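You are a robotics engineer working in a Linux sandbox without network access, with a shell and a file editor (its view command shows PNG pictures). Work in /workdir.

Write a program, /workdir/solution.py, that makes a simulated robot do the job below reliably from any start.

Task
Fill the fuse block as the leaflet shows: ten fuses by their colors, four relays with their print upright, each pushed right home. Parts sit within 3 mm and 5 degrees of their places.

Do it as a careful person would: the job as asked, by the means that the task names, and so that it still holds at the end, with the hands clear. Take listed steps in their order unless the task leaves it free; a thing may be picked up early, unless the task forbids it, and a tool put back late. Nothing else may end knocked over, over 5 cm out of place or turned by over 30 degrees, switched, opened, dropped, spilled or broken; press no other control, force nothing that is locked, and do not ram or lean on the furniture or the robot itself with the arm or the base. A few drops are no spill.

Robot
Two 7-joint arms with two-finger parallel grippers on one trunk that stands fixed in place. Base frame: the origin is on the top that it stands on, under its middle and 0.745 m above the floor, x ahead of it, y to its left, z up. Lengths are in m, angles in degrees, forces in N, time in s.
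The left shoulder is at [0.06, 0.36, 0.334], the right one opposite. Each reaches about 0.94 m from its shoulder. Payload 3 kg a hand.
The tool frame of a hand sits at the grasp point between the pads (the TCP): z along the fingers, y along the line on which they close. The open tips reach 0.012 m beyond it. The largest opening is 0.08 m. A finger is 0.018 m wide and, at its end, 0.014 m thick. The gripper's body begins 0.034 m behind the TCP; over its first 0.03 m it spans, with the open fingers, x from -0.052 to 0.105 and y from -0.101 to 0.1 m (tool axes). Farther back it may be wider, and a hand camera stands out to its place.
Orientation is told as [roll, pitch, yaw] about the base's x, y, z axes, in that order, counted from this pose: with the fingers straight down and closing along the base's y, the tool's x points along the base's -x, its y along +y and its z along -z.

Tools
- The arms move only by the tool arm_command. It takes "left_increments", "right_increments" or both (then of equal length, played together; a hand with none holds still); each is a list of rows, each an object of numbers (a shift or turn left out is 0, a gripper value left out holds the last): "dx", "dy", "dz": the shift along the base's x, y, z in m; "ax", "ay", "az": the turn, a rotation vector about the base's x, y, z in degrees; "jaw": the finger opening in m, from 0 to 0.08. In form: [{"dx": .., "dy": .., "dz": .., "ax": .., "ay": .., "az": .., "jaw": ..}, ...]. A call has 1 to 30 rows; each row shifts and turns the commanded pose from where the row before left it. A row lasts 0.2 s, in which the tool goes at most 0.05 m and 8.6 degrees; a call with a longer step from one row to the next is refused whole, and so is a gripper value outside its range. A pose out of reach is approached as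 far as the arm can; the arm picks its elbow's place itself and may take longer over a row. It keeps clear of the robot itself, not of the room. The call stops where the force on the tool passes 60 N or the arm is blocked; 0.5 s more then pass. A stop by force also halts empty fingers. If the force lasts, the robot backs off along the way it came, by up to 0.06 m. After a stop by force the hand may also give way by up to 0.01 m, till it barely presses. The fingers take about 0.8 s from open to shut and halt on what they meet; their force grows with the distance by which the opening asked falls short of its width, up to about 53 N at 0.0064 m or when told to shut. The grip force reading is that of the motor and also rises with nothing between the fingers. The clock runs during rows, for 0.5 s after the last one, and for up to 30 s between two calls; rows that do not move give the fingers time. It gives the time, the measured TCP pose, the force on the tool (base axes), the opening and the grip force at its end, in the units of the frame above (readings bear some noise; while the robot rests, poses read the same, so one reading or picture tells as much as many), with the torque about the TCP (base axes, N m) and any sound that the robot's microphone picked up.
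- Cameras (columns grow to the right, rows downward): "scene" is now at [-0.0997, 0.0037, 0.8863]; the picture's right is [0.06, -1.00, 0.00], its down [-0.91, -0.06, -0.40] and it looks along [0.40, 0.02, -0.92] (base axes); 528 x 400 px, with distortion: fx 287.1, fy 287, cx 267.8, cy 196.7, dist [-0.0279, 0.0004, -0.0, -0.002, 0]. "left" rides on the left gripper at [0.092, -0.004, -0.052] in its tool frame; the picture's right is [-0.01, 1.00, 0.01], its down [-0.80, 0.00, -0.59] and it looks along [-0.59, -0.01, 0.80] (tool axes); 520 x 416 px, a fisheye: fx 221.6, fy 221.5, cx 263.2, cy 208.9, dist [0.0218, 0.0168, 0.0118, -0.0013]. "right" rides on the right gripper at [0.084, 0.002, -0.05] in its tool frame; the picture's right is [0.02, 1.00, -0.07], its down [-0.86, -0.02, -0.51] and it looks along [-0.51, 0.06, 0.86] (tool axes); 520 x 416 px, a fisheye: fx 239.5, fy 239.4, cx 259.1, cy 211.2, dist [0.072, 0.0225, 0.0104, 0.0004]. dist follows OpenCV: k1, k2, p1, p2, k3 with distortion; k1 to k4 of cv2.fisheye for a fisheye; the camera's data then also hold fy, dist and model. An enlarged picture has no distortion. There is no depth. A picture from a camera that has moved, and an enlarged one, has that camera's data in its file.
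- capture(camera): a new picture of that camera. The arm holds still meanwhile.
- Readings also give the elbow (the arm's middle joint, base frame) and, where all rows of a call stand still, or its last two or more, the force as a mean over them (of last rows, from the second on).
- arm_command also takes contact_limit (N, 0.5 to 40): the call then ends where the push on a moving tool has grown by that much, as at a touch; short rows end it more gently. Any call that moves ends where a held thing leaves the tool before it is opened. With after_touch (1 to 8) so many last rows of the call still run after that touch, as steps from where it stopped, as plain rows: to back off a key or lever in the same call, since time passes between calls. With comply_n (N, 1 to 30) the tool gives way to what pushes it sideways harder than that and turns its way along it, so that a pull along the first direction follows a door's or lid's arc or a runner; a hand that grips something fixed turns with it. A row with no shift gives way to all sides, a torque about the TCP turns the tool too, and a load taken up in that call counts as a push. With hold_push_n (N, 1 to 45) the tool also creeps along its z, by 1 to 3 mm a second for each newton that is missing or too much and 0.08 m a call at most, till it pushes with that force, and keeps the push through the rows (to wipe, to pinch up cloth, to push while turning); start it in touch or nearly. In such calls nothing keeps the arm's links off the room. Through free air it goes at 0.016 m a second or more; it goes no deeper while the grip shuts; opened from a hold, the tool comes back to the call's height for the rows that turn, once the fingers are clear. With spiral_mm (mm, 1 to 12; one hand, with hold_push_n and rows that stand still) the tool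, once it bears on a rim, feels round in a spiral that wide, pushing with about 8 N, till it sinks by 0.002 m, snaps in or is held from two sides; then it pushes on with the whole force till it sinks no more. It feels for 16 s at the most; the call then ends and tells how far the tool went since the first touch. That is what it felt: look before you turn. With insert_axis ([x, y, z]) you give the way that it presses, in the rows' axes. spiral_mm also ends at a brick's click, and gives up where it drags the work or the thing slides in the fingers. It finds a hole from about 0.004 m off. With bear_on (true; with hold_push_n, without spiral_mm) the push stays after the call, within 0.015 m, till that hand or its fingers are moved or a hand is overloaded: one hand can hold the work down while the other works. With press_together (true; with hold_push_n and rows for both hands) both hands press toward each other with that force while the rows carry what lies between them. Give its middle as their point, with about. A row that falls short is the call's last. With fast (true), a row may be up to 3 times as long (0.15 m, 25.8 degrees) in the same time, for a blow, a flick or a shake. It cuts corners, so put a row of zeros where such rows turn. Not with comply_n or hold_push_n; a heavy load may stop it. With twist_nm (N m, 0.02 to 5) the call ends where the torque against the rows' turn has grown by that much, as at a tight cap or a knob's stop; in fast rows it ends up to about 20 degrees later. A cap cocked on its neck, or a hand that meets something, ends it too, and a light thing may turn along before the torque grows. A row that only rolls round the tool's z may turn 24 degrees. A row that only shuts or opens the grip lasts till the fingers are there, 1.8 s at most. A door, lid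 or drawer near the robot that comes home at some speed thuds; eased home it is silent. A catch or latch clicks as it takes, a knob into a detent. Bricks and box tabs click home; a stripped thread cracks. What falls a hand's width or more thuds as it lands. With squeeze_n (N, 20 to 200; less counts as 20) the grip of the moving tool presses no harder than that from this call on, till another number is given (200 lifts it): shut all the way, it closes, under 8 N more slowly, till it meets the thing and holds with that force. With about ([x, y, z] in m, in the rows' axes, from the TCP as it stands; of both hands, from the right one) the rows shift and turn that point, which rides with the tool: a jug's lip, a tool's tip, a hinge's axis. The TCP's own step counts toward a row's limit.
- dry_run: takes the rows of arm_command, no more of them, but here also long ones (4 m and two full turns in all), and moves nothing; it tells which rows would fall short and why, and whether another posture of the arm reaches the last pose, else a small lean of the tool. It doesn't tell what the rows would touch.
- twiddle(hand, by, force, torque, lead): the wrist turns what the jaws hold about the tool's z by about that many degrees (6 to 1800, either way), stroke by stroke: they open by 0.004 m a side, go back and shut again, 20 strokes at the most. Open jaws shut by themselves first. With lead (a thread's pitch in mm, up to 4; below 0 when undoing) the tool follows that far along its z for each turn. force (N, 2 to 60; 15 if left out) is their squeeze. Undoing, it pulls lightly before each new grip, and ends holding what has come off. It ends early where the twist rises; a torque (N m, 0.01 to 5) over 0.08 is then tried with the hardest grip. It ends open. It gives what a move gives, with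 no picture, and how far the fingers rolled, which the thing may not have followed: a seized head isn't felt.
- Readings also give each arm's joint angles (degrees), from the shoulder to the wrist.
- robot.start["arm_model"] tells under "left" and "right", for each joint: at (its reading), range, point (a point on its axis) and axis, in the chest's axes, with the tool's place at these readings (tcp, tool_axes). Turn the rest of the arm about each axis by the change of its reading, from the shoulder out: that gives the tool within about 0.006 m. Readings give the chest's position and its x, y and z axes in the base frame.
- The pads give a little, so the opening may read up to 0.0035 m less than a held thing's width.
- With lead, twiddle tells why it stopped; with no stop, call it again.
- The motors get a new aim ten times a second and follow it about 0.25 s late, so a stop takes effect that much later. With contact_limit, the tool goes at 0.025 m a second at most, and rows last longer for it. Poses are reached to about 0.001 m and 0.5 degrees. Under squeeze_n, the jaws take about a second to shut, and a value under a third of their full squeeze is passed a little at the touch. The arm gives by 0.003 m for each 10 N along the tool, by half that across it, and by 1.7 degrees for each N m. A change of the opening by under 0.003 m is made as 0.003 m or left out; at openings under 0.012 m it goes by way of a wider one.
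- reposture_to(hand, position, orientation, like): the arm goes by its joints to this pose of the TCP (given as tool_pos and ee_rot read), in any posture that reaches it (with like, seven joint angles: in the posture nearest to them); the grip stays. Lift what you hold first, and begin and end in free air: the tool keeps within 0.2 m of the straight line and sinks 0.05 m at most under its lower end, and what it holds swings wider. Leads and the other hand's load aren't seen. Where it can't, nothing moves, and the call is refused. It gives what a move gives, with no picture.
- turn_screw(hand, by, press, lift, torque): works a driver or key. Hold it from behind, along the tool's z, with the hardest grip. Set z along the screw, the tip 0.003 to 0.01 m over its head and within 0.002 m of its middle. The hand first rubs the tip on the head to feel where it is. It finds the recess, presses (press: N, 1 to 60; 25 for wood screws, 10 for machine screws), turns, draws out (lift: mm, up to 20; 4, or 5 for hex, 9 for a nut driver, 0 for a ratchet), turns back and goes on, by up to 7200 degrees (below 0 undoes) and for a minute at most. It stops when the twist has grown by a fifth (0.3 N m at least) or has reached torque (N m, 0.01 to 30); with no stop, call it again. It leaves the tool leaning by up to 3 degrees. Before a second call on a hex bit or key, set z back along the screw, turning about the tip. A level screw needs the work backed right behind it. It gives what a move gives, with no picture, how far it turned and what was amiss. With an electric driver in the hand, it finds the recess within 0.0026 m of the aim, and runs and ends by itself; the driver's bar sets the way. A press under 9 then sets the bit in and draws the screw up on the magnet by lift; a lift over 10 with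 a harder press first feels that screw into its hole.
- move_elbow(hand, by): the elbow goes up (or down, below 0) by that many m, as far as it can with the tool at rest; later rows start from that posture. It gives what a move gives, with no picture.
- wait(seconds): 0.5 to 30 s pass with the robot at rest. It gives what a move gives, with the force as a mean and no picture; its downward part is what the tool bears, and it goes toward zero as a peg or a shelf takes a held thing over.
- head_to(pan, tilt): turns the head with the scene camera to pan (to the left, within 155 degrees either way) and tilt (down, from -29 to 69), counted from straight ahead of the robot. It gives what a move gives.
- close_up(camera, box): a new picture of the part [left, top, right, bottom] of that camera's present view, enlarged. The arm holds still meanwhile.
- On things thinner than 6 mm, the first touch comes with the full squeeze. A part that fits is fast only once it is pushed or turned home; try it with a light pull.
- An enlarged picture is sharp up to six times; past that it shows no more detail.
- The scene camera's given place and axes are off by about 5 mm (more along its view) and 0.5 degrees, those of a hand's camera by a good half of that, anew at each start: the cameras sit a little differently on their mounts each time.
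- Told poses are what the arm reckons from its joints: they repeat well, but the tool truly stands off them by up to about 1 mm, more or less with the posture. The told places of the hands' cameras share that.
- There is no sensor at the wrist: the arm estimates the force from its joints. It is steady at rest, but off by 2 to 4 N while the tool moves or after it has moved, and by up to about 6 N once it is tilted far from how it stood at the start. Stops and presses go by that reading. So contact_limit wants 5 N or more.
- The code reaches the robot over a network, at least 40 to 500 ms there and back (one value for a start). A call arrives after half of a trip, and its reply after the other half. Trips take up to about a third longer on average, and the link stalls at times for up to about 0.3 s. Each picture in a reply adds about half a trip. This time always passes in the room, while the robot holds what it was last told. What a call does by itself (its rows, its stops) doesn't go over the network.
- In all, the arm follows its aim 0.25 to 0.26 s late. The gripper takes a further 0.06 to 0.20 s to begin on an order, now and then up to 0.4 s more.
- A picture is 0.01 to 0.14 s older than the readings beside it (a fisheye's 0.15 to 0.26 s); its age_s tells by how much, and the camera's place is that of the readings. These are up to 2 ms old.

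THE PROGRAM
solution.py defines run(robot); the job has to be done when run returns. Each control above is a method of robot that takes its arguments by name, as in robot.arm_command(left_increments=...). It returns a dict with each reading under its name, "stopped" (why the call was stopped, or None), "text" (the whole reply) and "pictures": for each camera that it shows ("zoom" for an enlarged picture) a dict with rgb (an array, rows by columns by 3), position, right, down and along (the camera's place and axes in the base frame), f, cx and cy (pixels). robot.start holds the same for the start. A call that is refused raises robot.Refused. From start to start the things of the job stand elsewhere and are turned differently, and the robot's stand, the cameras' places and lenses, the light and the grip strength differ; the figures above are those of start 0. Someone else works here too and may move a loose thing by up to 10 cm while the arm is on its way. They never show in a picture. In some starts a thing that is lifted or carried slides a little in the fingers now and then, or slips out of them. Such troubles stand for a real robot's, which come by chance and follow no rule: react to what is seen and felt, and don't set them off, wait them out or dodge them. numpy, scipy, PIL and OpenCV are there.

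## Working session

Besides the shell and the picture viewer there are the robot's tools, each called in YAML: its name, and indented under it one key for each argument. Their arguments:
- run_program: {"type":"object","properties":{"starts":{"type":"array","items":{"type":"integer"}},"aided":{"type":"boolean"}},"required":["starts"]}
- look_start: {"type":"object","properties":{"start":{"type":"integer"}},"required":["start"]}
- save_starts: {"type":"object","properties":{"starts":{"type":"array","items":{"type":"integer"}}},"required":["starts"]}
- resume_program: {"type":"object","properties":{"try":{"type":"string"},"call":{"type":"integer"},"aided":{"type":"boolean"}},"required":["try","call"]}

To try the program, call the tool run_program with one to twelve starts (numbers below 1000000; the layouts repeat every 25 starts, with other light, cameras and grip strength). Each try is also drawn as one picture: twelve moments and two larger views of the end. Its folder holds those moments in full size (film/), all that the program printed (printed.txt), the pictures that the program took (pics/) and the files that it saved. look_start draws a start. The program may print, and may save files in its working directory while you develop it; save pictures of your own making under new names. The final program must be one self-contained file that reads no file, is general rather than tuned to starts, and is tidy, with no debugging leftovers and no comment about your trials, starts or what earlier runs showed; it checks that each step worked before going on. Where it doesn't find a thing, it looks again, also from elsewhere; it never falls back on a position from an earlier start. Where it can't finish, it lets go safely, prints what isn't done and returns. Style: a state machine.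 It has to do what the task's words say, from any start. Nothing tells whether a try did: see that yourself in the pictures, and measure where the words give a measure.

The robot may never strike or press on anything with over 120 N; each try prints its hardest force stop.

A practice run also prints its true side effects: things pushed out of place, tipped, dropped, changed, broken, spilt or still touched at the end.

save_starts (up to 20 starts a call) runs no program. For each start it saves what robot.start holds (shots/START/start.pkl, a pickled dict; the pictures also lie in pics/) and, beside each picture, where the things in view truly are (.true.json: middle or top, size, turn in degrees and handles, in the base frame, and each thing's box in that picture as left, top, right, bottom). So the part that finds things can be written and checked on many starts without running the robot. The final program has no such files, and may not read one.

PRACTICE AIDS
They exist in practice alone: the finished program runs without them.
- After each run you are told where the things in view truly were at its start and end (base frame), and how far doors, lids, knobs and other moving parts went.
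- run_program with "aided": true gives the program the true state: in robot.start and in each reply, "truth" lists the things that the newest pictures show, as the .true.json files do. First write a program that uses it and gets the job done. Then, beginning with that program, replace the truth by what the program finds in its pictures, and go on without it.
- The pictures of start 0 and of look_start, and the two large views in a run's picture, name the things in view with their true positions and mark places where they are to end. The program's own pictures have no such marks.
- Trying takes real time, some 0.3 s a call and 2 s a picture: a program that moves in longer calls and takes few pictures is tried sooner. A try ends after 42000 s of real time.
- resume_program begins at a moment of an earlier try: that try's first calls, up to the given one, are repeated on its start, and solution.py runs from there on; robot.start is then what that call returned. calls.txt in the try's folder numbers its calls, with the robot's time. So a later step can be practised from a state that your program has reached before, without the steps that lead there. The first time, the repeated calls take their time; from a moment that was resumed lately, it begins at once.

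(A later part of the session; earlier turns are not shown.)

```bash
cd /workdir; ls dev dev/src runs | head -100; wc -l dev/src/*.py dev/*.py
```

```text
dev:
ba.py
base.py
devlog.py
exp_handover.py
g.py
lib.py
m0.png
m1.png
m2.png
mont.py
src
t.png
t2.png
tile.py
tr.py
v.py
x_survey.py

dev/src:
a_geom.py
b_arm.py
c_cam.py
d_rig.py
e_block.py

runs:
003_start0
004_start0
004_start13
004_start17
004_start25
004_start3
004_start50
005_start0
006_start0
007_start0
008_start0
009_start0
010_start3
011_start0
011_start1
011_start17
   72 dev/src/a_geom.py
  132 dev/src/b_arm.py
   60 dev/src/c_cam.py
  179 dev/src/d_rig.py
  180 dev/src/e_block.py
   53 dev/ba.py
   57 dev/base.py
   29 dev/devlog.py
   98 dev/exp_handover.py
    8 dev/g.py
   14 dev/lib.py
   12 dev/mont.py
    9 dev/tile.py
   13 dev/tr.py
   12 dev/v.py
   40 dev/x_survey.py
  968 total
```

```bash
cd /workdir/dev; cat src/a_geom.py src/b_arm.py src/c_cam.py
```

```text
import itertools
from dataclasses import dataclass, field

import cv2
import numpy as np
from scipy import ndimage
from scipy.optimize import least_squares, linear_sum_assignment
from scipy.spatial.transform import Rotation

MM = 0.001
HANDS = ("left", "right")
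OTHER = {"left": "right", "right": "left"}
SIDE = {"left": 1.0, "right": -1.0}
EX, EY, UP = np.eye(3)
FINGERS_DOWN = np.diag([-1.0, 1.0, -1.0])


# ---------------------------------------------------------------- geometry

def unit(v):
    v = np.asarray(v, float)
    return v / np.maximum(np.linalg.norm(v, axis=-1, keepdims=True), 1e-12)


def turn(axis, degrees):
    return Rotation.from_rotvec(np.asarray(axis, float) * degrees, degrees=True).as_matrix()


def rotvec(R):
    return Rotation.from_matrix(R).as_rotvec(degrees=True)


def heading(v):
    return float(np.degrees(np.arctan2(v[1], v[0])))


def grid(*axes):
    return np.stack(np.meshgrid(*axes, indexing="ij"), -1).reshape(-1, len(axes)).astype(float)


class Pose:
    """A place p and axes R (as columns). a @ b chains poses, a(points) carries points."""

    def __init__(self, p=(0, 0, 0), R=None):
        self.p = np.array(p, float)
        self.R = np.eye(3) if R is None else np.array(R, float)

    def __matmul__(self, other):
        return Pose(self(other.p), self.R @ other.R)

    def __call__(self, points):
        return np.asarray(points, float) @ self.R.T + self.p

    def inverse(self):
        return Pose(-self.p @ self.R, self.R.T)

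    def shifted(self, by):
        return Pose(self.p + by, self.R)

    def backed(self, by):
        return self.shifted(-by * self.R[:, 2])

    def toward(self, other, share):
        return Pose(self.p + share * (other.p - self.p), turn(rotvec(other.R @ self.R.T), share) @ self.R)

    def gap(self, other):
        """Distance in metres and angle in degrees to another pose."""
        return np.linalg.norm(other.p - self.p), np.linalg.norm(rotvec(other.R @ self.R.T))


def hand_axes(yaw, pitch=0.0, roll=0.0):
    return Rotation.from_euler("xyz", [roll, pitch, yaw], degrees=True).as_matrix() @ FINGERS_DOWN


# ---------------------------------------------------------------- model of an arm

class Chain:
    """Kinematics of one arm, and balls that cover its links."""

    def __init__(self, model, chest):
        self.at = np.array(model["at"], float)
        self.low, self.high = np.array(model["range"], float).T
        self.point = chest(model["point"])
        self.axis = unit(model["axis"]) @ chest.R.T
        axes = Rotation.from_matrix(np.array(model["tool_axes"]).T).as_matrix()
        self.tool = chest @ Pose(model["tcp"], axes)
        self.skew = np.cross(np.eye(3)[None], self.axis[:, None])
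        self.link, self.centre, self.radius = (np.array(column) for column in zip(*self._balls()))

    def _balls(self):
        P, A = self.point, self.axis
        upper = unit(P[2] - P[1])
        fore = A[4] * np.sign(A[4] @ (P[4] - P[3]))
        for z in np.arange(0.03, P[0][2] - 0.03, 0.04):
            yield 0, [P[0][0], P[0][1], z], 0.075 if z < 0.05 else 0.064
        for s in (-0.065, 0.0, 0.065):
            yield 2, P[1] + s * A[1], 0.066
        for s in (0.07, 0.13, 0.19, 0.25):
            yield 3, P[1] + s * upper, 0.066
        for s in (-0.055, 0.0, 0.055):
            yield 4, P[3] + s * A[3], 0.062
        for s in (0.32, 0.27, 0.22):
            yield 5, P[4] - s * fore, 0.062
        for s, out in ((0.16, 0.05), (0.11, 0.07), (0.055, 0.075), (0.0, 0.075)):
            yield 5, P[4] - s * fore + out * A[5], 0.05
        yield 6, P[4], 0.056
        for z in (-0.24, -0.2, -0.16, -0.125):
            yield 7, self.tool([0, 0, z]), 0.048
        for y, z in itertools.product(np.linspace(-0.08, 0.08, 7), (-0.054, -0.085, -0.115)):
            yield 7, self.tool([0, y, z]), 0.026
        for x, z, r in ((0.094, -0.067, 0.022), (0.06, -0.08, 0.015), (-0.036, -0.062, 0.024)):
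            yield 7, self.tool([x, 0, z]), r
        for y, z in itertools.product((-0.032, 0.0, 0.032), (-0.022, 0.0)):
            yield 7, self.tool([0, y, z]), 0.014

    def _links(self, q):
        """Each link's turn and shift away from the model's posture, for postures q (n, 7)."""
        angle = np.radians(q - self.at)[..., None, None]
        local = np.eye(3) + np.sin(angle) * self.skew + (1 - np.cos(angle)) * (self.skew @ self.skew)
        R = np.empty((len(q), 8, 3, 3))
        t = np.zeros((len(q), 8, 3))
        R[:, 0] = np.eye(3)
        for j in range(7):
            R[:, j + 1] = R[:, j] @ local[:, j]
            t[:, j + 1] = t[:, j] + (R[:, j] - R[:, j + 1]) @ self.point[j]
        return R, t

    def tools(self, q):
        R, t = self._links(np.atleast_2d(q))
        return R[:, 7] @ self.tool.p + t[:, 7], R[:, 7] @ self.tool.R

    def balls(self, q):
        R, t = self._links(np.atleast_2d(q))
        return np.einsum("nbij,bj->nbi", R[:, self.link], self.centre) + t[:, self.link]

    def solve(self, p, R, q, steps=45):
        """Move postures q till the tool is at places p with axes R. Returns them and which got there."""
        q = np.array(q, float)
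        low, high = self.low + JOINT_MARGIN[0], self.high - JOINT_MARGIN[1]
        for step in range(steps + 1):
            turns, shifts = self._links(q)
            tip = turns[:, 7] @ self.tool.p + shifts[:, 7]
            twist = Rotation.from_matrix(R @ (turns[:, 7] @ self.tool.R).transpose(0, 2, 1)).as_rotvec()
            miss = np.hstack([p - tip, 0.25 * twist])
            if step == steps:
                return q, np.linalg.norm(miss, axis=1) < 0.5 * MM
            axis = np.einsum("njab,jb->nja", turns[:, :7], self.axis)
            point = np.einsum("njab,jb->nja", turns[:, :7], self.point) + shifts[:, :7]
            J = np.concatenate([np.cross(axis, tip[:, None] - point), 0.25 * axis], -1)
            ease = np.clip(low + 20 - q, 0, None) - np.clip(q - high + 20, 0, None)
            ease = np.radians(ease) * (0.2 if step < steps - 6 else 0.0)
            free = J * np.clip(np.minimum(q - low, high - q) / 8, 0.02, 1)[..., None]
            rest = miss - np.einsum("nja,nj->na", J, ease)
            pull = np.linalg.solve(J.transpose(0, 2, 1) @ free + 2e-5 * np.eye(6), rest[..., None])
            dq = np.degrees((free @ pull)[..., 0] + ease)
            q = np.clip(q + dq * np.minimum(1, 20 / (abs(dq).max(1, keepdims=True) + 1e-9)), low, high)

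    def seeds(self, p):
        """Postures with the elbow and the wrist turned various ways, roughly facing p."""
        sense = np.sign(self.axis[0][2])
        facing = self.at[0] + sense * (heading(p - self.point[0]) - heading(self.axis[1]) + 90)
        return np.array([[facing + swing, lean, -swing, 130, 0, 50, roll]
                         for swing, lean in ((0, 0), (55, -25), (-55, -25), (55, 25), (-55, 25), (110, -25), (-110, -25))
                         for roll in (-150, -45, 60)])

    def own_gap(self, balls):
        """Least distance between links of this arm that can meet."""
        gaps = [ball_gap(balls[:, a], self.radius[a], balls[:, b], self.radius[b])
                for a, b in ((self.link <= 2, self.link >= 6), (self.link == 3, self.link == 7),
                             (self.link == 0, self.link == 5))]
        return np.min(gaps, 0)


JOINT_MARGIN = np.array([[6, 6, 6, 34, 6, 30, 8], [6, 6, 6, 3, 6, 8, 8]], float)


def ball_gap(a, ra, b, rb):
    square = (a ** 2).sum(-1)[..., None] + (b ** 2).sum(-1)[..., None, :] - 2 * a @ np.swapaxes(b, -1, -2)
    return (np.sqrt(np.maximum(square, 0)) - ra[:, None] - rb).min((-1, -2))


@dataclass
class Box:
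    pose: Pose
    half: np.ndarray

    def distance(self, points):
        out = abs(self.pose.inverse()(points)) - self.half
        return np.linalg.norm(np.maximum(out, 0), axis=-1) + np.minimum(out.max(-1), 0)

    def corners(self):
        return self.pose(grid(*[(-1, 1)] * 3) * self.half)


# The camera mast with its foot, and the feet of the arms.
TRUNK = [Box(Pose([-0.02, 0, 0.06]), np.array([0.085, 0.03, 0.07])),
         Box(Pose([0, 0, 0.04]), np.array([0.045, 0.048, 0.06])),
         Box(Pose([-0.06, 0, 0.55], turn(EY, -8)), np.array([0.03, 0.02, 0.45])),
         Box(Pose([0.0, 0.36, 0.02]), np.array([0.1, 0.095, 0.04])),
         Box(Pose([0.0, -0.36, 0.02]), np.array([0.1, 0.095, 0.04]))]


class Trouble(Exception):
    """A step did not work out."""


# ---------------------------------------------------------------- pictures

class Picture:
    """A hand camera's picture. Its place follows the present calibration of that camera."""

    def __init__(self, data, mount):
        self.rgb = data.get("rgb")
        self.f = np.array([data["f"], data.get("fy", data["f"])], float)
        self.c = np.array([data["cx"], data["cy"]], float)
        self.k = np.array(data["dist"], float) if data.get("model") == "fisheye" else None
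        axes = np.stack([data["right"], data["down"], data["along"]], 1)
        self.told = Pose(data["position"], Rotation.from_matrix(axes).as_matrix())
        self.mount = mount

    @property
    def pose(self):
        return self.told @ self.mount.error

    def pixels(self, points, pose=None):
        pose = pose or self.pose
        q = (np.asarray(points, float) - pose.p) @ pose.R
        if self.k is None:
            return self.f * q[..., :2] / np.maximum(q[..., 2:], 1e-4) + self.c
        r = np.maximum(np.hypot(q[..., 0], q[..., 1]), 1e-9)
        angle = np.arctan2(r, q[..., 2])
        bent = angle * np.polyval(np.r_[self.k[::-1], 1], np.minimum(angle, 1.4) ** 2)
        return self.f * q[..., :2] * (bent / r)[..., None] + self.c

    def shows(self, points, border=2):
        uv = self.pixels(points)
        return ((uv >= border) & (uv <= np.array(self.rgb.shape[1::-1]) - 1 - border)).all(-1)

    def sample(self, points):
        return sample(self.rgb, self.pixels(points))


def sample(image, uv):
    """Image values at pixel places uv (..., 2), as floats."""
    shape = uv.shape[:-1]
    places = np.clip(uv, -1e4, 1e4).reshape(-1, shape[-1], 2).astype(np.float32)
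    values = cv2.remap(np.asarray(image, np.float32), places, None, cv2.INTER_LINEAR, borderMode=cv2.BORDER_REPLICATE)
    return values.reshape(shape + image.shape[2:])


class Mount:
    """How a camera sits on its hand: as told, and the error that calibration has found."""

    def __init__(self, data, tool):
        self.error = Pose()
        self.lens = Picture(data, self)
        self.told = tool.inverse() @ self.lens.told

    def tool_for(self, eye, target, yaw):
        """The tool's pose that puts the camera at eye, looking at target."""
        along = unit(np.subtract(target, eye))
        right = turn(UP, yaw) @ EY
        right = unit(right - along * (along @ right))
        return Pose(eye, np.stack([right, np.cross(along, right), along], 1)) @ self.told.inverse()
```

```bash
cd /workdir/dev; cat src/d_rig.py src/e_block.py
```

```text
# ---------------------------------------------------------------- the robot

PARKED = {hand: Pose([0.3, 0.62 * SIDE[hand], 0.36], hand_axes(0)) for hand in HANDS}


class Rig:
    """Moves the arms clear of each other and of the known obstacles, and takes pictures."""

    def __init__(self, robot):
        self.robot = robot
        self.now = start = robot.start
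        chest = Pose(start["chest position"], np.array(start["chest axes"]).T)
        self.chain = {h: Chain(start["arm_model"][h], chest) for h in HANDS}
        self.mount = {h: Mount(start["pictures"][h], self.pose(h)) for h in HANDS}
        self.aim = {h: self.pose(h) for h in HANDS}
        self.obstacles = list(TRUNK)
        self.floor = 0.1
        self.random = np.random.default_rng(0)
        self.parked = {h: self.postures(h, [[PARKED[h]]])[0][1] for h in HANDS}

    def call(self, name, **arguments):
        try:
            reply = getattr(self.robot, name)(**arguments)
        except self.robot.Refused as refusal:
            raise Trouble(f"{name} was refused: {refusal}") from refusal
        if "left_tool_pos" in reply:
            self.now = reply
        return reply

    def pose(self, hand):
        roll, pitch, yaw = self.now[hand + "_ee_rot"]
        return Pose(self.now[hand + "_tool_pos"], hand_axes(yaw, pitch, roll))

    def joints(self, hand):
        return np.array(self.now[hand + "_joint angles"], float)

    def opening(self, hand):
        return self.now[hand + "_opening"]

    def capture(self, hand):
        return Picture(self.call("capture", camera=hand)["pictures"][hand], self.mount[hand])

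    def zoom(self, hand, points):
        """An enlarged picture that holds these points."""
        mount = self.mount[hand]
        size = np.array(mount.lens.rgb.shape[1::-1])
        uv = mount.lens.pixels(points, self.pose(hand) @ mount.told @ mount.error)
        low = np.clip(uv.min(0), 0, size - 24)
        high = np.clip(uv.max(0), low + 24, size)
        reply = self.call("close_up", camera=hand, box=[int(v) for v in (*low, *high)])
        return Picture(reply["pictures"]["zoom"], mount)

    def rows(self, hand, target, step, jaw=None):
        start = self.aim[hand]
        distance, angle = start.gap(target)
        count = int(np.clip(np.ceil(max(distance / step, angle / 7)), 1, 30))
        change = np.r_[target.p - start.p, rotvec(target.R @ start.R.T)] / count
        row = dict(zip(("dx", "dy", "dz", "ax", "ay", "az"), change.tolist()))
        if jaw is not None:
            row["jaw"] = float(jaw)
        return [row] * count

    def slide(self, hand, target, step=0.03, jaw=None, **options):
        """Move the tool in a straight line, by step a row."""
        reply = self.call("arm_command", **{hand + "_increments": self.rows(hand, target, step, jaw)}, **options)
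        distance, angle = self.pose(hand).gap(target)
        arrived = not reply["stopped"] and "hold_push_n" not in options and distance < 4 * MM and angle < 2
        self.aim[hand] = target if arrived else self.pose(hand)
        return arrived

    def jaw(self, hand, width):
        self.call("arm_command", **{hand + "_increments": [{"jaw": float(width)}, {}]})

    def clearance(self, hand, q, floor, other=None):
        """For postures q: least distance to the obstacles, to the other arm and, for the wrist and hand, to the floor."""
        chain, mate = self.chain[hand], self.chain[OTHER[hand]]
        balls = chain.balls(q)
        moving, outer = chain.link >= 3, chain.link >= 5
        mate_balls = mate.balls(self.joints(OTHER[hand]) if other is None else other)
        gaps = [chain.own_gap(balls), ball_gap(balls[:, moving], chain.radius[moving], mate_balls, mate.radius),
                (balls[:, outer, 2] - chain.radius[outer]).min(1) - floor]
        gaps += [(box.distance(balls[:, moving]) - chain.radius[moving]).min(1) for box in self.obstacles]
        return np.min(gaps, 0)

    def postures(self, hand, routes, other=None, floor=-1.0):
        """For each route (a few poses in a row) the cost and the best posture at its first pose; cost inf if none."""
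        chain = self.chain[hand]
        seeds = np.array([np.vstack([self.joints(hand), chain.seeds(route[-1].p)]) for route in routes])
        owner = np.repeat(np.arange(len(routes)), seeds.shape[1])
        q = seeds.reshape(-1, 7)
        cost = np.zeros(len(q))
        for leg in range(-1, -len(routes[0]) - 1, -1):
            before = q
            q, good = chain.solve(np.array([r[leg].p for r in routes])[owner],
                                  np.array([r[leg].R for r in routes])[owner], q, 45 if leg == -1 else 14)
            if leg < -1:
                good &= abs(q - before).max(1) < 60
            q, owner, cost = q[good], owner[good], cost[good]
            if not len(q):
                break
            gap = self.clearance(hand, q, floor, other)
            room = np.minimum(q - chain.low - JOINT_MARGIN[0], chain.high - JOINT_MARGIN[1] - q)
            strain = (np.clip(1 - room / 20, 0, 1) ** 2).sum(1) + 2 * np.clip(1 - gap / 0.04, 0, 1) ** 2
            cost = np.maximum(cost, np.where(gap > 0.008, strain, np.inf))
        cost = cost + (q[:, 2] / 110) ** 2 + (q[:, 4] / 170) ** 2 + abs(q - self.joints(hand)).max(1, initial=0) / 400
        best = [(np.inf, None)] * len(routes)
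        for index in np.argsort(-cost):
            if np.isfinite(cost[index]):
                best[owner[index]] = (float(cost[index]), q[index])
        return best

    def path(self, hand, goal):
        """Postures from the present one to goal, with clear straight lines between them."""
        chain, start = self.chain[hand], self.joints(hand)
        ends = np.minimum(self.clearance(hand, np.array([start, goal]), self.floor - 0.015), 0.015) - 0.003

        def clear(way):
            q = np.vstack([np.linspace(a, b, int(abs(b - a).max() / 2.5) + 2) for a, b in zip(way, way[1:])])
            need = np.minimum(ends[0] + abs(q - start).max(1) / 4000, ends[1] + abs(q - goal).max(1) / 4000)
            return (self.clearance(hand, q, self.floor - 0.015) > np.minimum(need, 0.012)).all()

        if clear([start, goal]):
            return [start, goal]
        for spread, shares in itertools.product((8, 16, 30, 50), ([0.5], [0.2, 0.8])):
            middle = start + np.array(shares)[:, None] * (goal - start)
            vias = np.clip(middle + self.random.normal(0, spread, (150, len(shares), 7)),
                           chain.low + JOINT_MARGIN[0], chain.high - JOINT_MARGIN[1])
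            gap = self.clearance(hand, vias.reshape(-1, 7), self.floor).reshape(150, -1).min(1)
            for index in np.argsort(-gap)[:25]:
                if gap[index] > 0.012 and clear([start, *vias[index], goal]):
                    return [start, *vias[index], goal]
        raise Trouble(f"the {hand} arm has no clear way")

    def legs(self, hand, a, b):
        """Split the line from posture a to b till the tool's way is nearly straight. Returns the ends."""
        tips, _ = self.chain[hand].tools(np.linspace(a, b, 11))
        bulge = np.linalg.norm(tips - np.linspace(tips[0], tips[-1], 11), axis=1).max()
        if bulge < 0.12 and tips[:, 2].min() > min(tips[0, 2], tips[-1, 2]) - 0.03:
            return [b]
        return self.legs(hand, a, (a + b) / 2) + self.legs(hand, (a + b) / 2, b)

    def travel(self, hand, target, posture=None):
        """Go to a pose through free air, by the joints."""
        if posture is None:
            posture = self.postures(hand, [[target]])[0][1]
        if posture is None:
            raise Trouble(f"the {hand} arm can't reach its place")
        way = self.path(hand, posture)
        stops = [q for a, b in zip(way, way[1:]) for q in self.legs(hand, a, b)]
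        poses = [Pose(p, R) for p, R in zip(*self.chain[hand].tools(np.array(stops)))][:-1] + [target]
        for q, pose in zip(stops, poses):
            angles = Rotation.from_matrix(pose.R @ FINGERS_DOWN).as_euler("xyz", degrees=True)
            reply = self.call("reposture_to", hand=hand, position=pose.p.tolist(), orientation=angles.tolist(),
                              like=q.tolist())
            distance, angle = self.pose(hand).gap(pose)
            if reply["stopped"] or distance > 6 * MM or angle > 3:
                self.aim[hand] = self.pose(hand)
                raise Trouble(f"the {hand} arm stopped on its way: {reply['stopped']}")
            self.aim[hand] = pose

    def park(self, hand):
        if self.pose(hand).gap(PARKED[hand])[0] > 0.01:
            self.travel(hand, PARKED[hand], self.parked[hand])

    def view(self, hand, eye, target, yaw):
        """Bring a hand's camera to eye, or as near as the arm allows, and point it at target."""
        home = unit((self.chain[hand].point[0] - eye) * [1, 1, 0])
        options = grid((0, 1, 2, 3, 4, -1, -2), (0, 1, 2), (0, 1, -1))
        poses = [self.mount[hand].tool_for(eye + 0.06 * (back * home + rise * UP), target, yaw + 25 * twist)
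                 for back, rise, twist in options]
        order = np.argsort(abs(options).sum(1), kind="stable")
        for batch in np.split(order, [1, 6, 18]):
            found = self.postures(hand, [[poses[i]] for i in batch], floor=self.floor - 0.03)
            best = int(np.argmin([cost + abs(options[i]).sum() for i, (cost, _) in zip(batch, found)]))
            if found[best][1] is not None:
                return self.travel(hand, poses[batch[best]], found[best][1])
        raise Trouble(f"the {hand} camera can't get a view")


# ---------------------------------------------------------------- the block and the leaflet

# The block's frame: origin on its top amid the fuse row, x to the right along that row, y toward the relays.
BLOCK_HEIGHT = 0.040
BLOCK_MIDDLE, BLOCK_HALF = np.array([0, 0.026, -0.02]), np.array([0.121, 0.066, 0.02])
FUSE_SEATS = np.array([[(i - 4.5) * 0.022, 0, 0] for i in range(10)])
RELAY_SEATS = np.array([[(i - 1.5) * 0.056, 0.0579, 0] for i in range(4)])
# The outlines printed round the slots: x, y, width, length.
SLOTS = np.array([[x, y + dy * MM, 3.3 * MM, 10.2 * MM] for x, y, _ in FUSE_SEATS for dy in (-8.2, 8.2)]
                 + [[x + dx * MM, y + dy * MM, w * MM, h * MM] for x, y, _ in RELAY_SEATS for dx, dy, w, h in
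                    ((-8.4, 0, 3.1, 8.3), (8.4, 0, 3.1, 8.3), (0, 8.6, 8.3, 3.1), (0, -6.4, 3.1, 8.3))])
SLOT_MIDDLES = np.c_[SLOTS[:, :2], np.zeros(len(SLOTS))]
SHEET_SIZE, SHEET_LEAN = np.array([0.42, 0.306]), 60.0


@dataclass
class Block:
    pose: Pose
    scale: float = 1.0

    @property
    def table(self):
        return self.pose.p[2] - BLOCK_HEIGHT * self.scale

    @property
    def box(self):
        return Box(Pose(self.at(BLOCK_MIDDLE), self.pose.R), BLOCK_HALF * self.scale)

    def at(self, points):
        return self.pose(np.asarray(points) * self.scale)


def plane(pose, xs, ys):
    """Points of a plane as an image: xs along its rows, ys down its columns."""
    return pose.p + np.asarray(xs)[None, :, None] * pose.R[:, 0] + np.asarray(ys)[:, None, None] * pose.R[:, 1]


def span(half, step):
    count = int(round(half / step))
    return np.arange(-count, count + 1) * step


def blur(image, sigma):
    return cv2.GaussianBlur(np.asarray(image, np.float32), (0, 0), sigma)


def best_match(image, template):
    """How well a template fits at best, and there its shift (column, row) from the middle of the image."""
    scores = cv2.matchTemplate(np.asarray(image, np.float32), np.asarray(template, np.float32), cv2.TM_CCOEFF_NORMED)
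    _, score, _, (col, row) = cv2.minMaxLoc(scores[1:-1, 1:-1])
    near = scores[row:row + 3, col:col + 3]
    fine = [np.clip((a - c) / min(2 * (a - 2 * b + c), -1e-9), -1, 1) for a, b, c in (near[1], near[:, 1])]
    return score, np.array([col, row]) + 1 + fine - (np.array(scores.shape[::-1]) - 1) / 2


def outlines(xs, ys, slots, width):
    off = [np.maximum(abs(xs[None] - x) - w / 2, abs(ys[:, None] - y) - h / 2) for x, y, w, h in slots]
    return np.exp(-(np.min(off, 0) / width) ** 2)


def spot_block(picture):
    """A rough place of the block in a wide picture: a dark slab with rows of light print. Also how well it fits."""
    step = 3 * MM
    xs, ys = span(0.135, step), span(0.08, step) + BLOCK_MIDDLE[1]
    inside = (abs(xs[None]) < BLOCK_HALF[0]) & (abs(ys[:, None] - BLOCK_MIDDLE[1]) < BLOCK_HALF[1])
    ratings = (abs(xs[None]) < 0.108) & (abs(ys[:, None] + 0.025) < 0.007)
    template = blur(1.0 - inside + 0.6 * ratings + 0.5 * outlines(xs, ys, SLOTS, 2 * MM), 1)
    found = []
    for yaw, scale in grid(np.arange(-135, -44, 3), (0.93, 0.98, 1.03)):
        guess = Block(Pose([0.33, picture.pose.p[1], 0.035], turn(UP, yaw)), scale)
        image = np.log(picture.sample(guess.at(plane(Pose(), span(0.5, step), span(0.3, step)))).max(-1) + 20)
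        score, shift = best_match(image, template)
        found.append((score, Block(Pose(guess.at([*(shift * step - BLOCK_MIDDLE[:2]), 0]), guess.pose.R), scale)))
    return max(found, key=lambda item: item[0])


def match_slots(picture, block):
    """Find the slots' outlines near where block puts them. Returns the block as this picture has it, slots, pixels."""
    step = 0.8 * MM
    xs, ys = span(0.11, step), span(0.042, step) + 0.028
    template = outlines(xs, ys, SLOTS, 1.2 * MM)
    found = []
    for yaw, scale in grid(span(3, 1), block.scale + span(0.09, 0.01)):
        guess = Block(block.pose @ Pose(R=turn(UP, yaw)), scale)
        points = guess.at(plane(Pose(), span(0.128, step), span(0.06, step) + 0.028))
        image = picture.sample(points).mean(-1)
        image = np.clip(np.log((blur(image, 0.8) + 10) / (cv2.erode(image, np.ones((9, 9))) + 10)), 0, 0.8)
        score, shift = best_match(image, template)
        found.append((score, Block(Pose(guess.at([*shift * step, 0]), guess.pose.R), scale)))
    block = max(found, key=lambda item: item[0])[1]
    step, slots, pixels = 0.2 * MM, [], []
    for index, (x, y, w, h) in enumerate(SLOTS):
        points = block.at(plane(Pose(), x + span(9.4 * MM, step), y + span(9.4 * MM, step)))
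        if picture.shows(points).all():
            near = span(7 * MM, step)
            score, shift = best_match(picture.sample(points).mean(-1), outlines(near, near, [(0, 0, w, h)], 0.7 * MM))
            if score > 0.6 and abs(shift).max() < 10:
                slots.append(index)
                pixels.append(picture.pixels(block.at([x + shift[0] * step, y + shift[1] * step, 0])))
    return block, np.array(slots, int), np.array(pixels)


def calibrate(sightings, block, mounts):
    """Fit the block and both cameras' errors to sightings (picture, slots, pixels). Returns the block and the misfit."""
    def apply(x):
        for mount, error in zip(mounts, x[5:].reshape(-1, 6)):
            mount.error = Pose(error[:3] * MM, turn(error[3:], 1))
        return Block(block.pose @ Pose(x[:3] * MM, turn(UP, x[3])), block.scale + x[4] / 100)

    def misfit(x):
        guess, out = apply(x), []
        for picture, slots, pixels in sightings:
            points = guess.at(SLOT_MIDDLES[slots])
            out.append(((picture.pixels(points) - pixels) / picture.f * 0.25 / MM).ravel())
        return np.concatenate(out + [(x[5:].reshape(-1, 6) / [3, 3, 4, 0.3, 0.3, 0.3]).ravel()])

    fit = least_squares(misfit, np.zeros(5 + 6 * len(mounts)), loss="soft_l1", f_scale=0.6)
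    return apply(fit.x), np.median(abs(fit.fun)) * MM


@dataclass
class Sheet:
    """A leaflet. Its frame: origin amid the lower edge, x to the right, y up the sheet."""
    pose: Pose
    size: np.ndarray
    score: float

    @property
    def box(self):
        half = np.array([self.size[0] / 2 + 0.008, self.size[1] / 2 + 0.008, 0.06])
        return Box(self.pose @ Pose([0, self.size[1] / 2, 0.004 - half[2]]), half)

    def part(self, left, top, right, bottom, step=None):
        """Points over a part of the sheet, given in shares of its width and height; without step, its corners."""
        x0, x1 = (np.array([left, right]) - 0.5) * self.size[0]
        y0, y1 = (1 - np.array([top, bottom])) * self.size[1]
        if step is None:
            return plane(self.pose, [x0, x1], [y0, y1]).reshape(-1, 3)
        return plane(self.pose, np.arange(x0, x1, step), np.arange(y0, y1, -step))


def spot_sheets(pictures, table):
    """The leaflets: light rectangles that stand on the table and lean back."""
    step, found = 4 * MM, []
    xs, ys = span(0.95, step), np.arange(-4, 92) * step
    grays = [np.log(blur(p.rgb.min(-1), 0.7) + 20) for p in pictures]
    for yaw, x in grid(np.arange(-116, -63, 2), np.arange(0.2, 0.9, 0.006)):
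        frame = Pose([x, 0, table], turn(UP, yaw) @ turn(EX, SHEET_LEAN))
        foot = plane(frame, xs, [0])[0]
        cols = np.flatnonzero(abs(foot[:, 0] - 0.53) < 0.15)
        cols = cols[(cols > 64) & (cols < len(xs) - 65)]
        if not len(cols):
            continue
        first = cols[0] - 64
        points = plane(frame, xs[first:cols[-1] + 65:4], ys[::4])
        shape = (4 * points.shape[1] - 3, 4 * points.shape[0] - 3)
        places = np.stack(np.meshgrid(np.arange(shape[0]) / 4, np.arange(shape[1]) / 4), -1)
        across = up = 0
        for picture, gray in zip(pictures, grays):
            weight = np.exp(-((foot[first:first + shape[0], 1] - picture.pose.p[1]) / 0.3) ** 2)
            weight /= sum(np.exp(-((foot[first:first + shape[0], 1] - p.pose.p[1]) / 0.3) ** 2) for p in pictures)
            image = sample(gray, sample(picture.pixels(points), places))
            across = across + weight * np.tanh((np.roll(image, -1, 1) - np.roll(image, 1, 1)) / 0.2)
            up = up + weight * np.tanh((np.roll(image, -1, 0) - np.roll(image, 1, 0)) / 0.2)
        across, up, at = np.cumsum(across, 0), np.cumsum(up, 1), cols - first
        for w in range(46, 60):
            h = 4 + int(round(2 * w * SHEET_SIZE[1] / SHEET_SIZE[0]))
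            sides = np.array([(across[h, at - w] - across[4, at - w]) / (h - 4),
                              (across[4, at + w] - across[h, at + w]) / (h - 4),
                              (up[4, at + w] - up[4, at - w]) / (2 * w), (up[h, at - w] - up[h, at + w]) / (2 * w)])
            score = sides.mean(0)
            best = score.argmax()
            found.append(Sheet(Pose(foot[cols[best]], frame.R), SHEET_SIZE * 2 * w * step / SHEET_SIZE[0], score[best]))
    sheets = []
    for sheet in sorted(found, key=lambda s: -s.score):
        if sheet.score > 0.5 and all(np.linalg.norm(sheet.pose.p - s.pose.p) > 0.38 for s in sheets):
            sheets.append(sheet)
    return sheets
```

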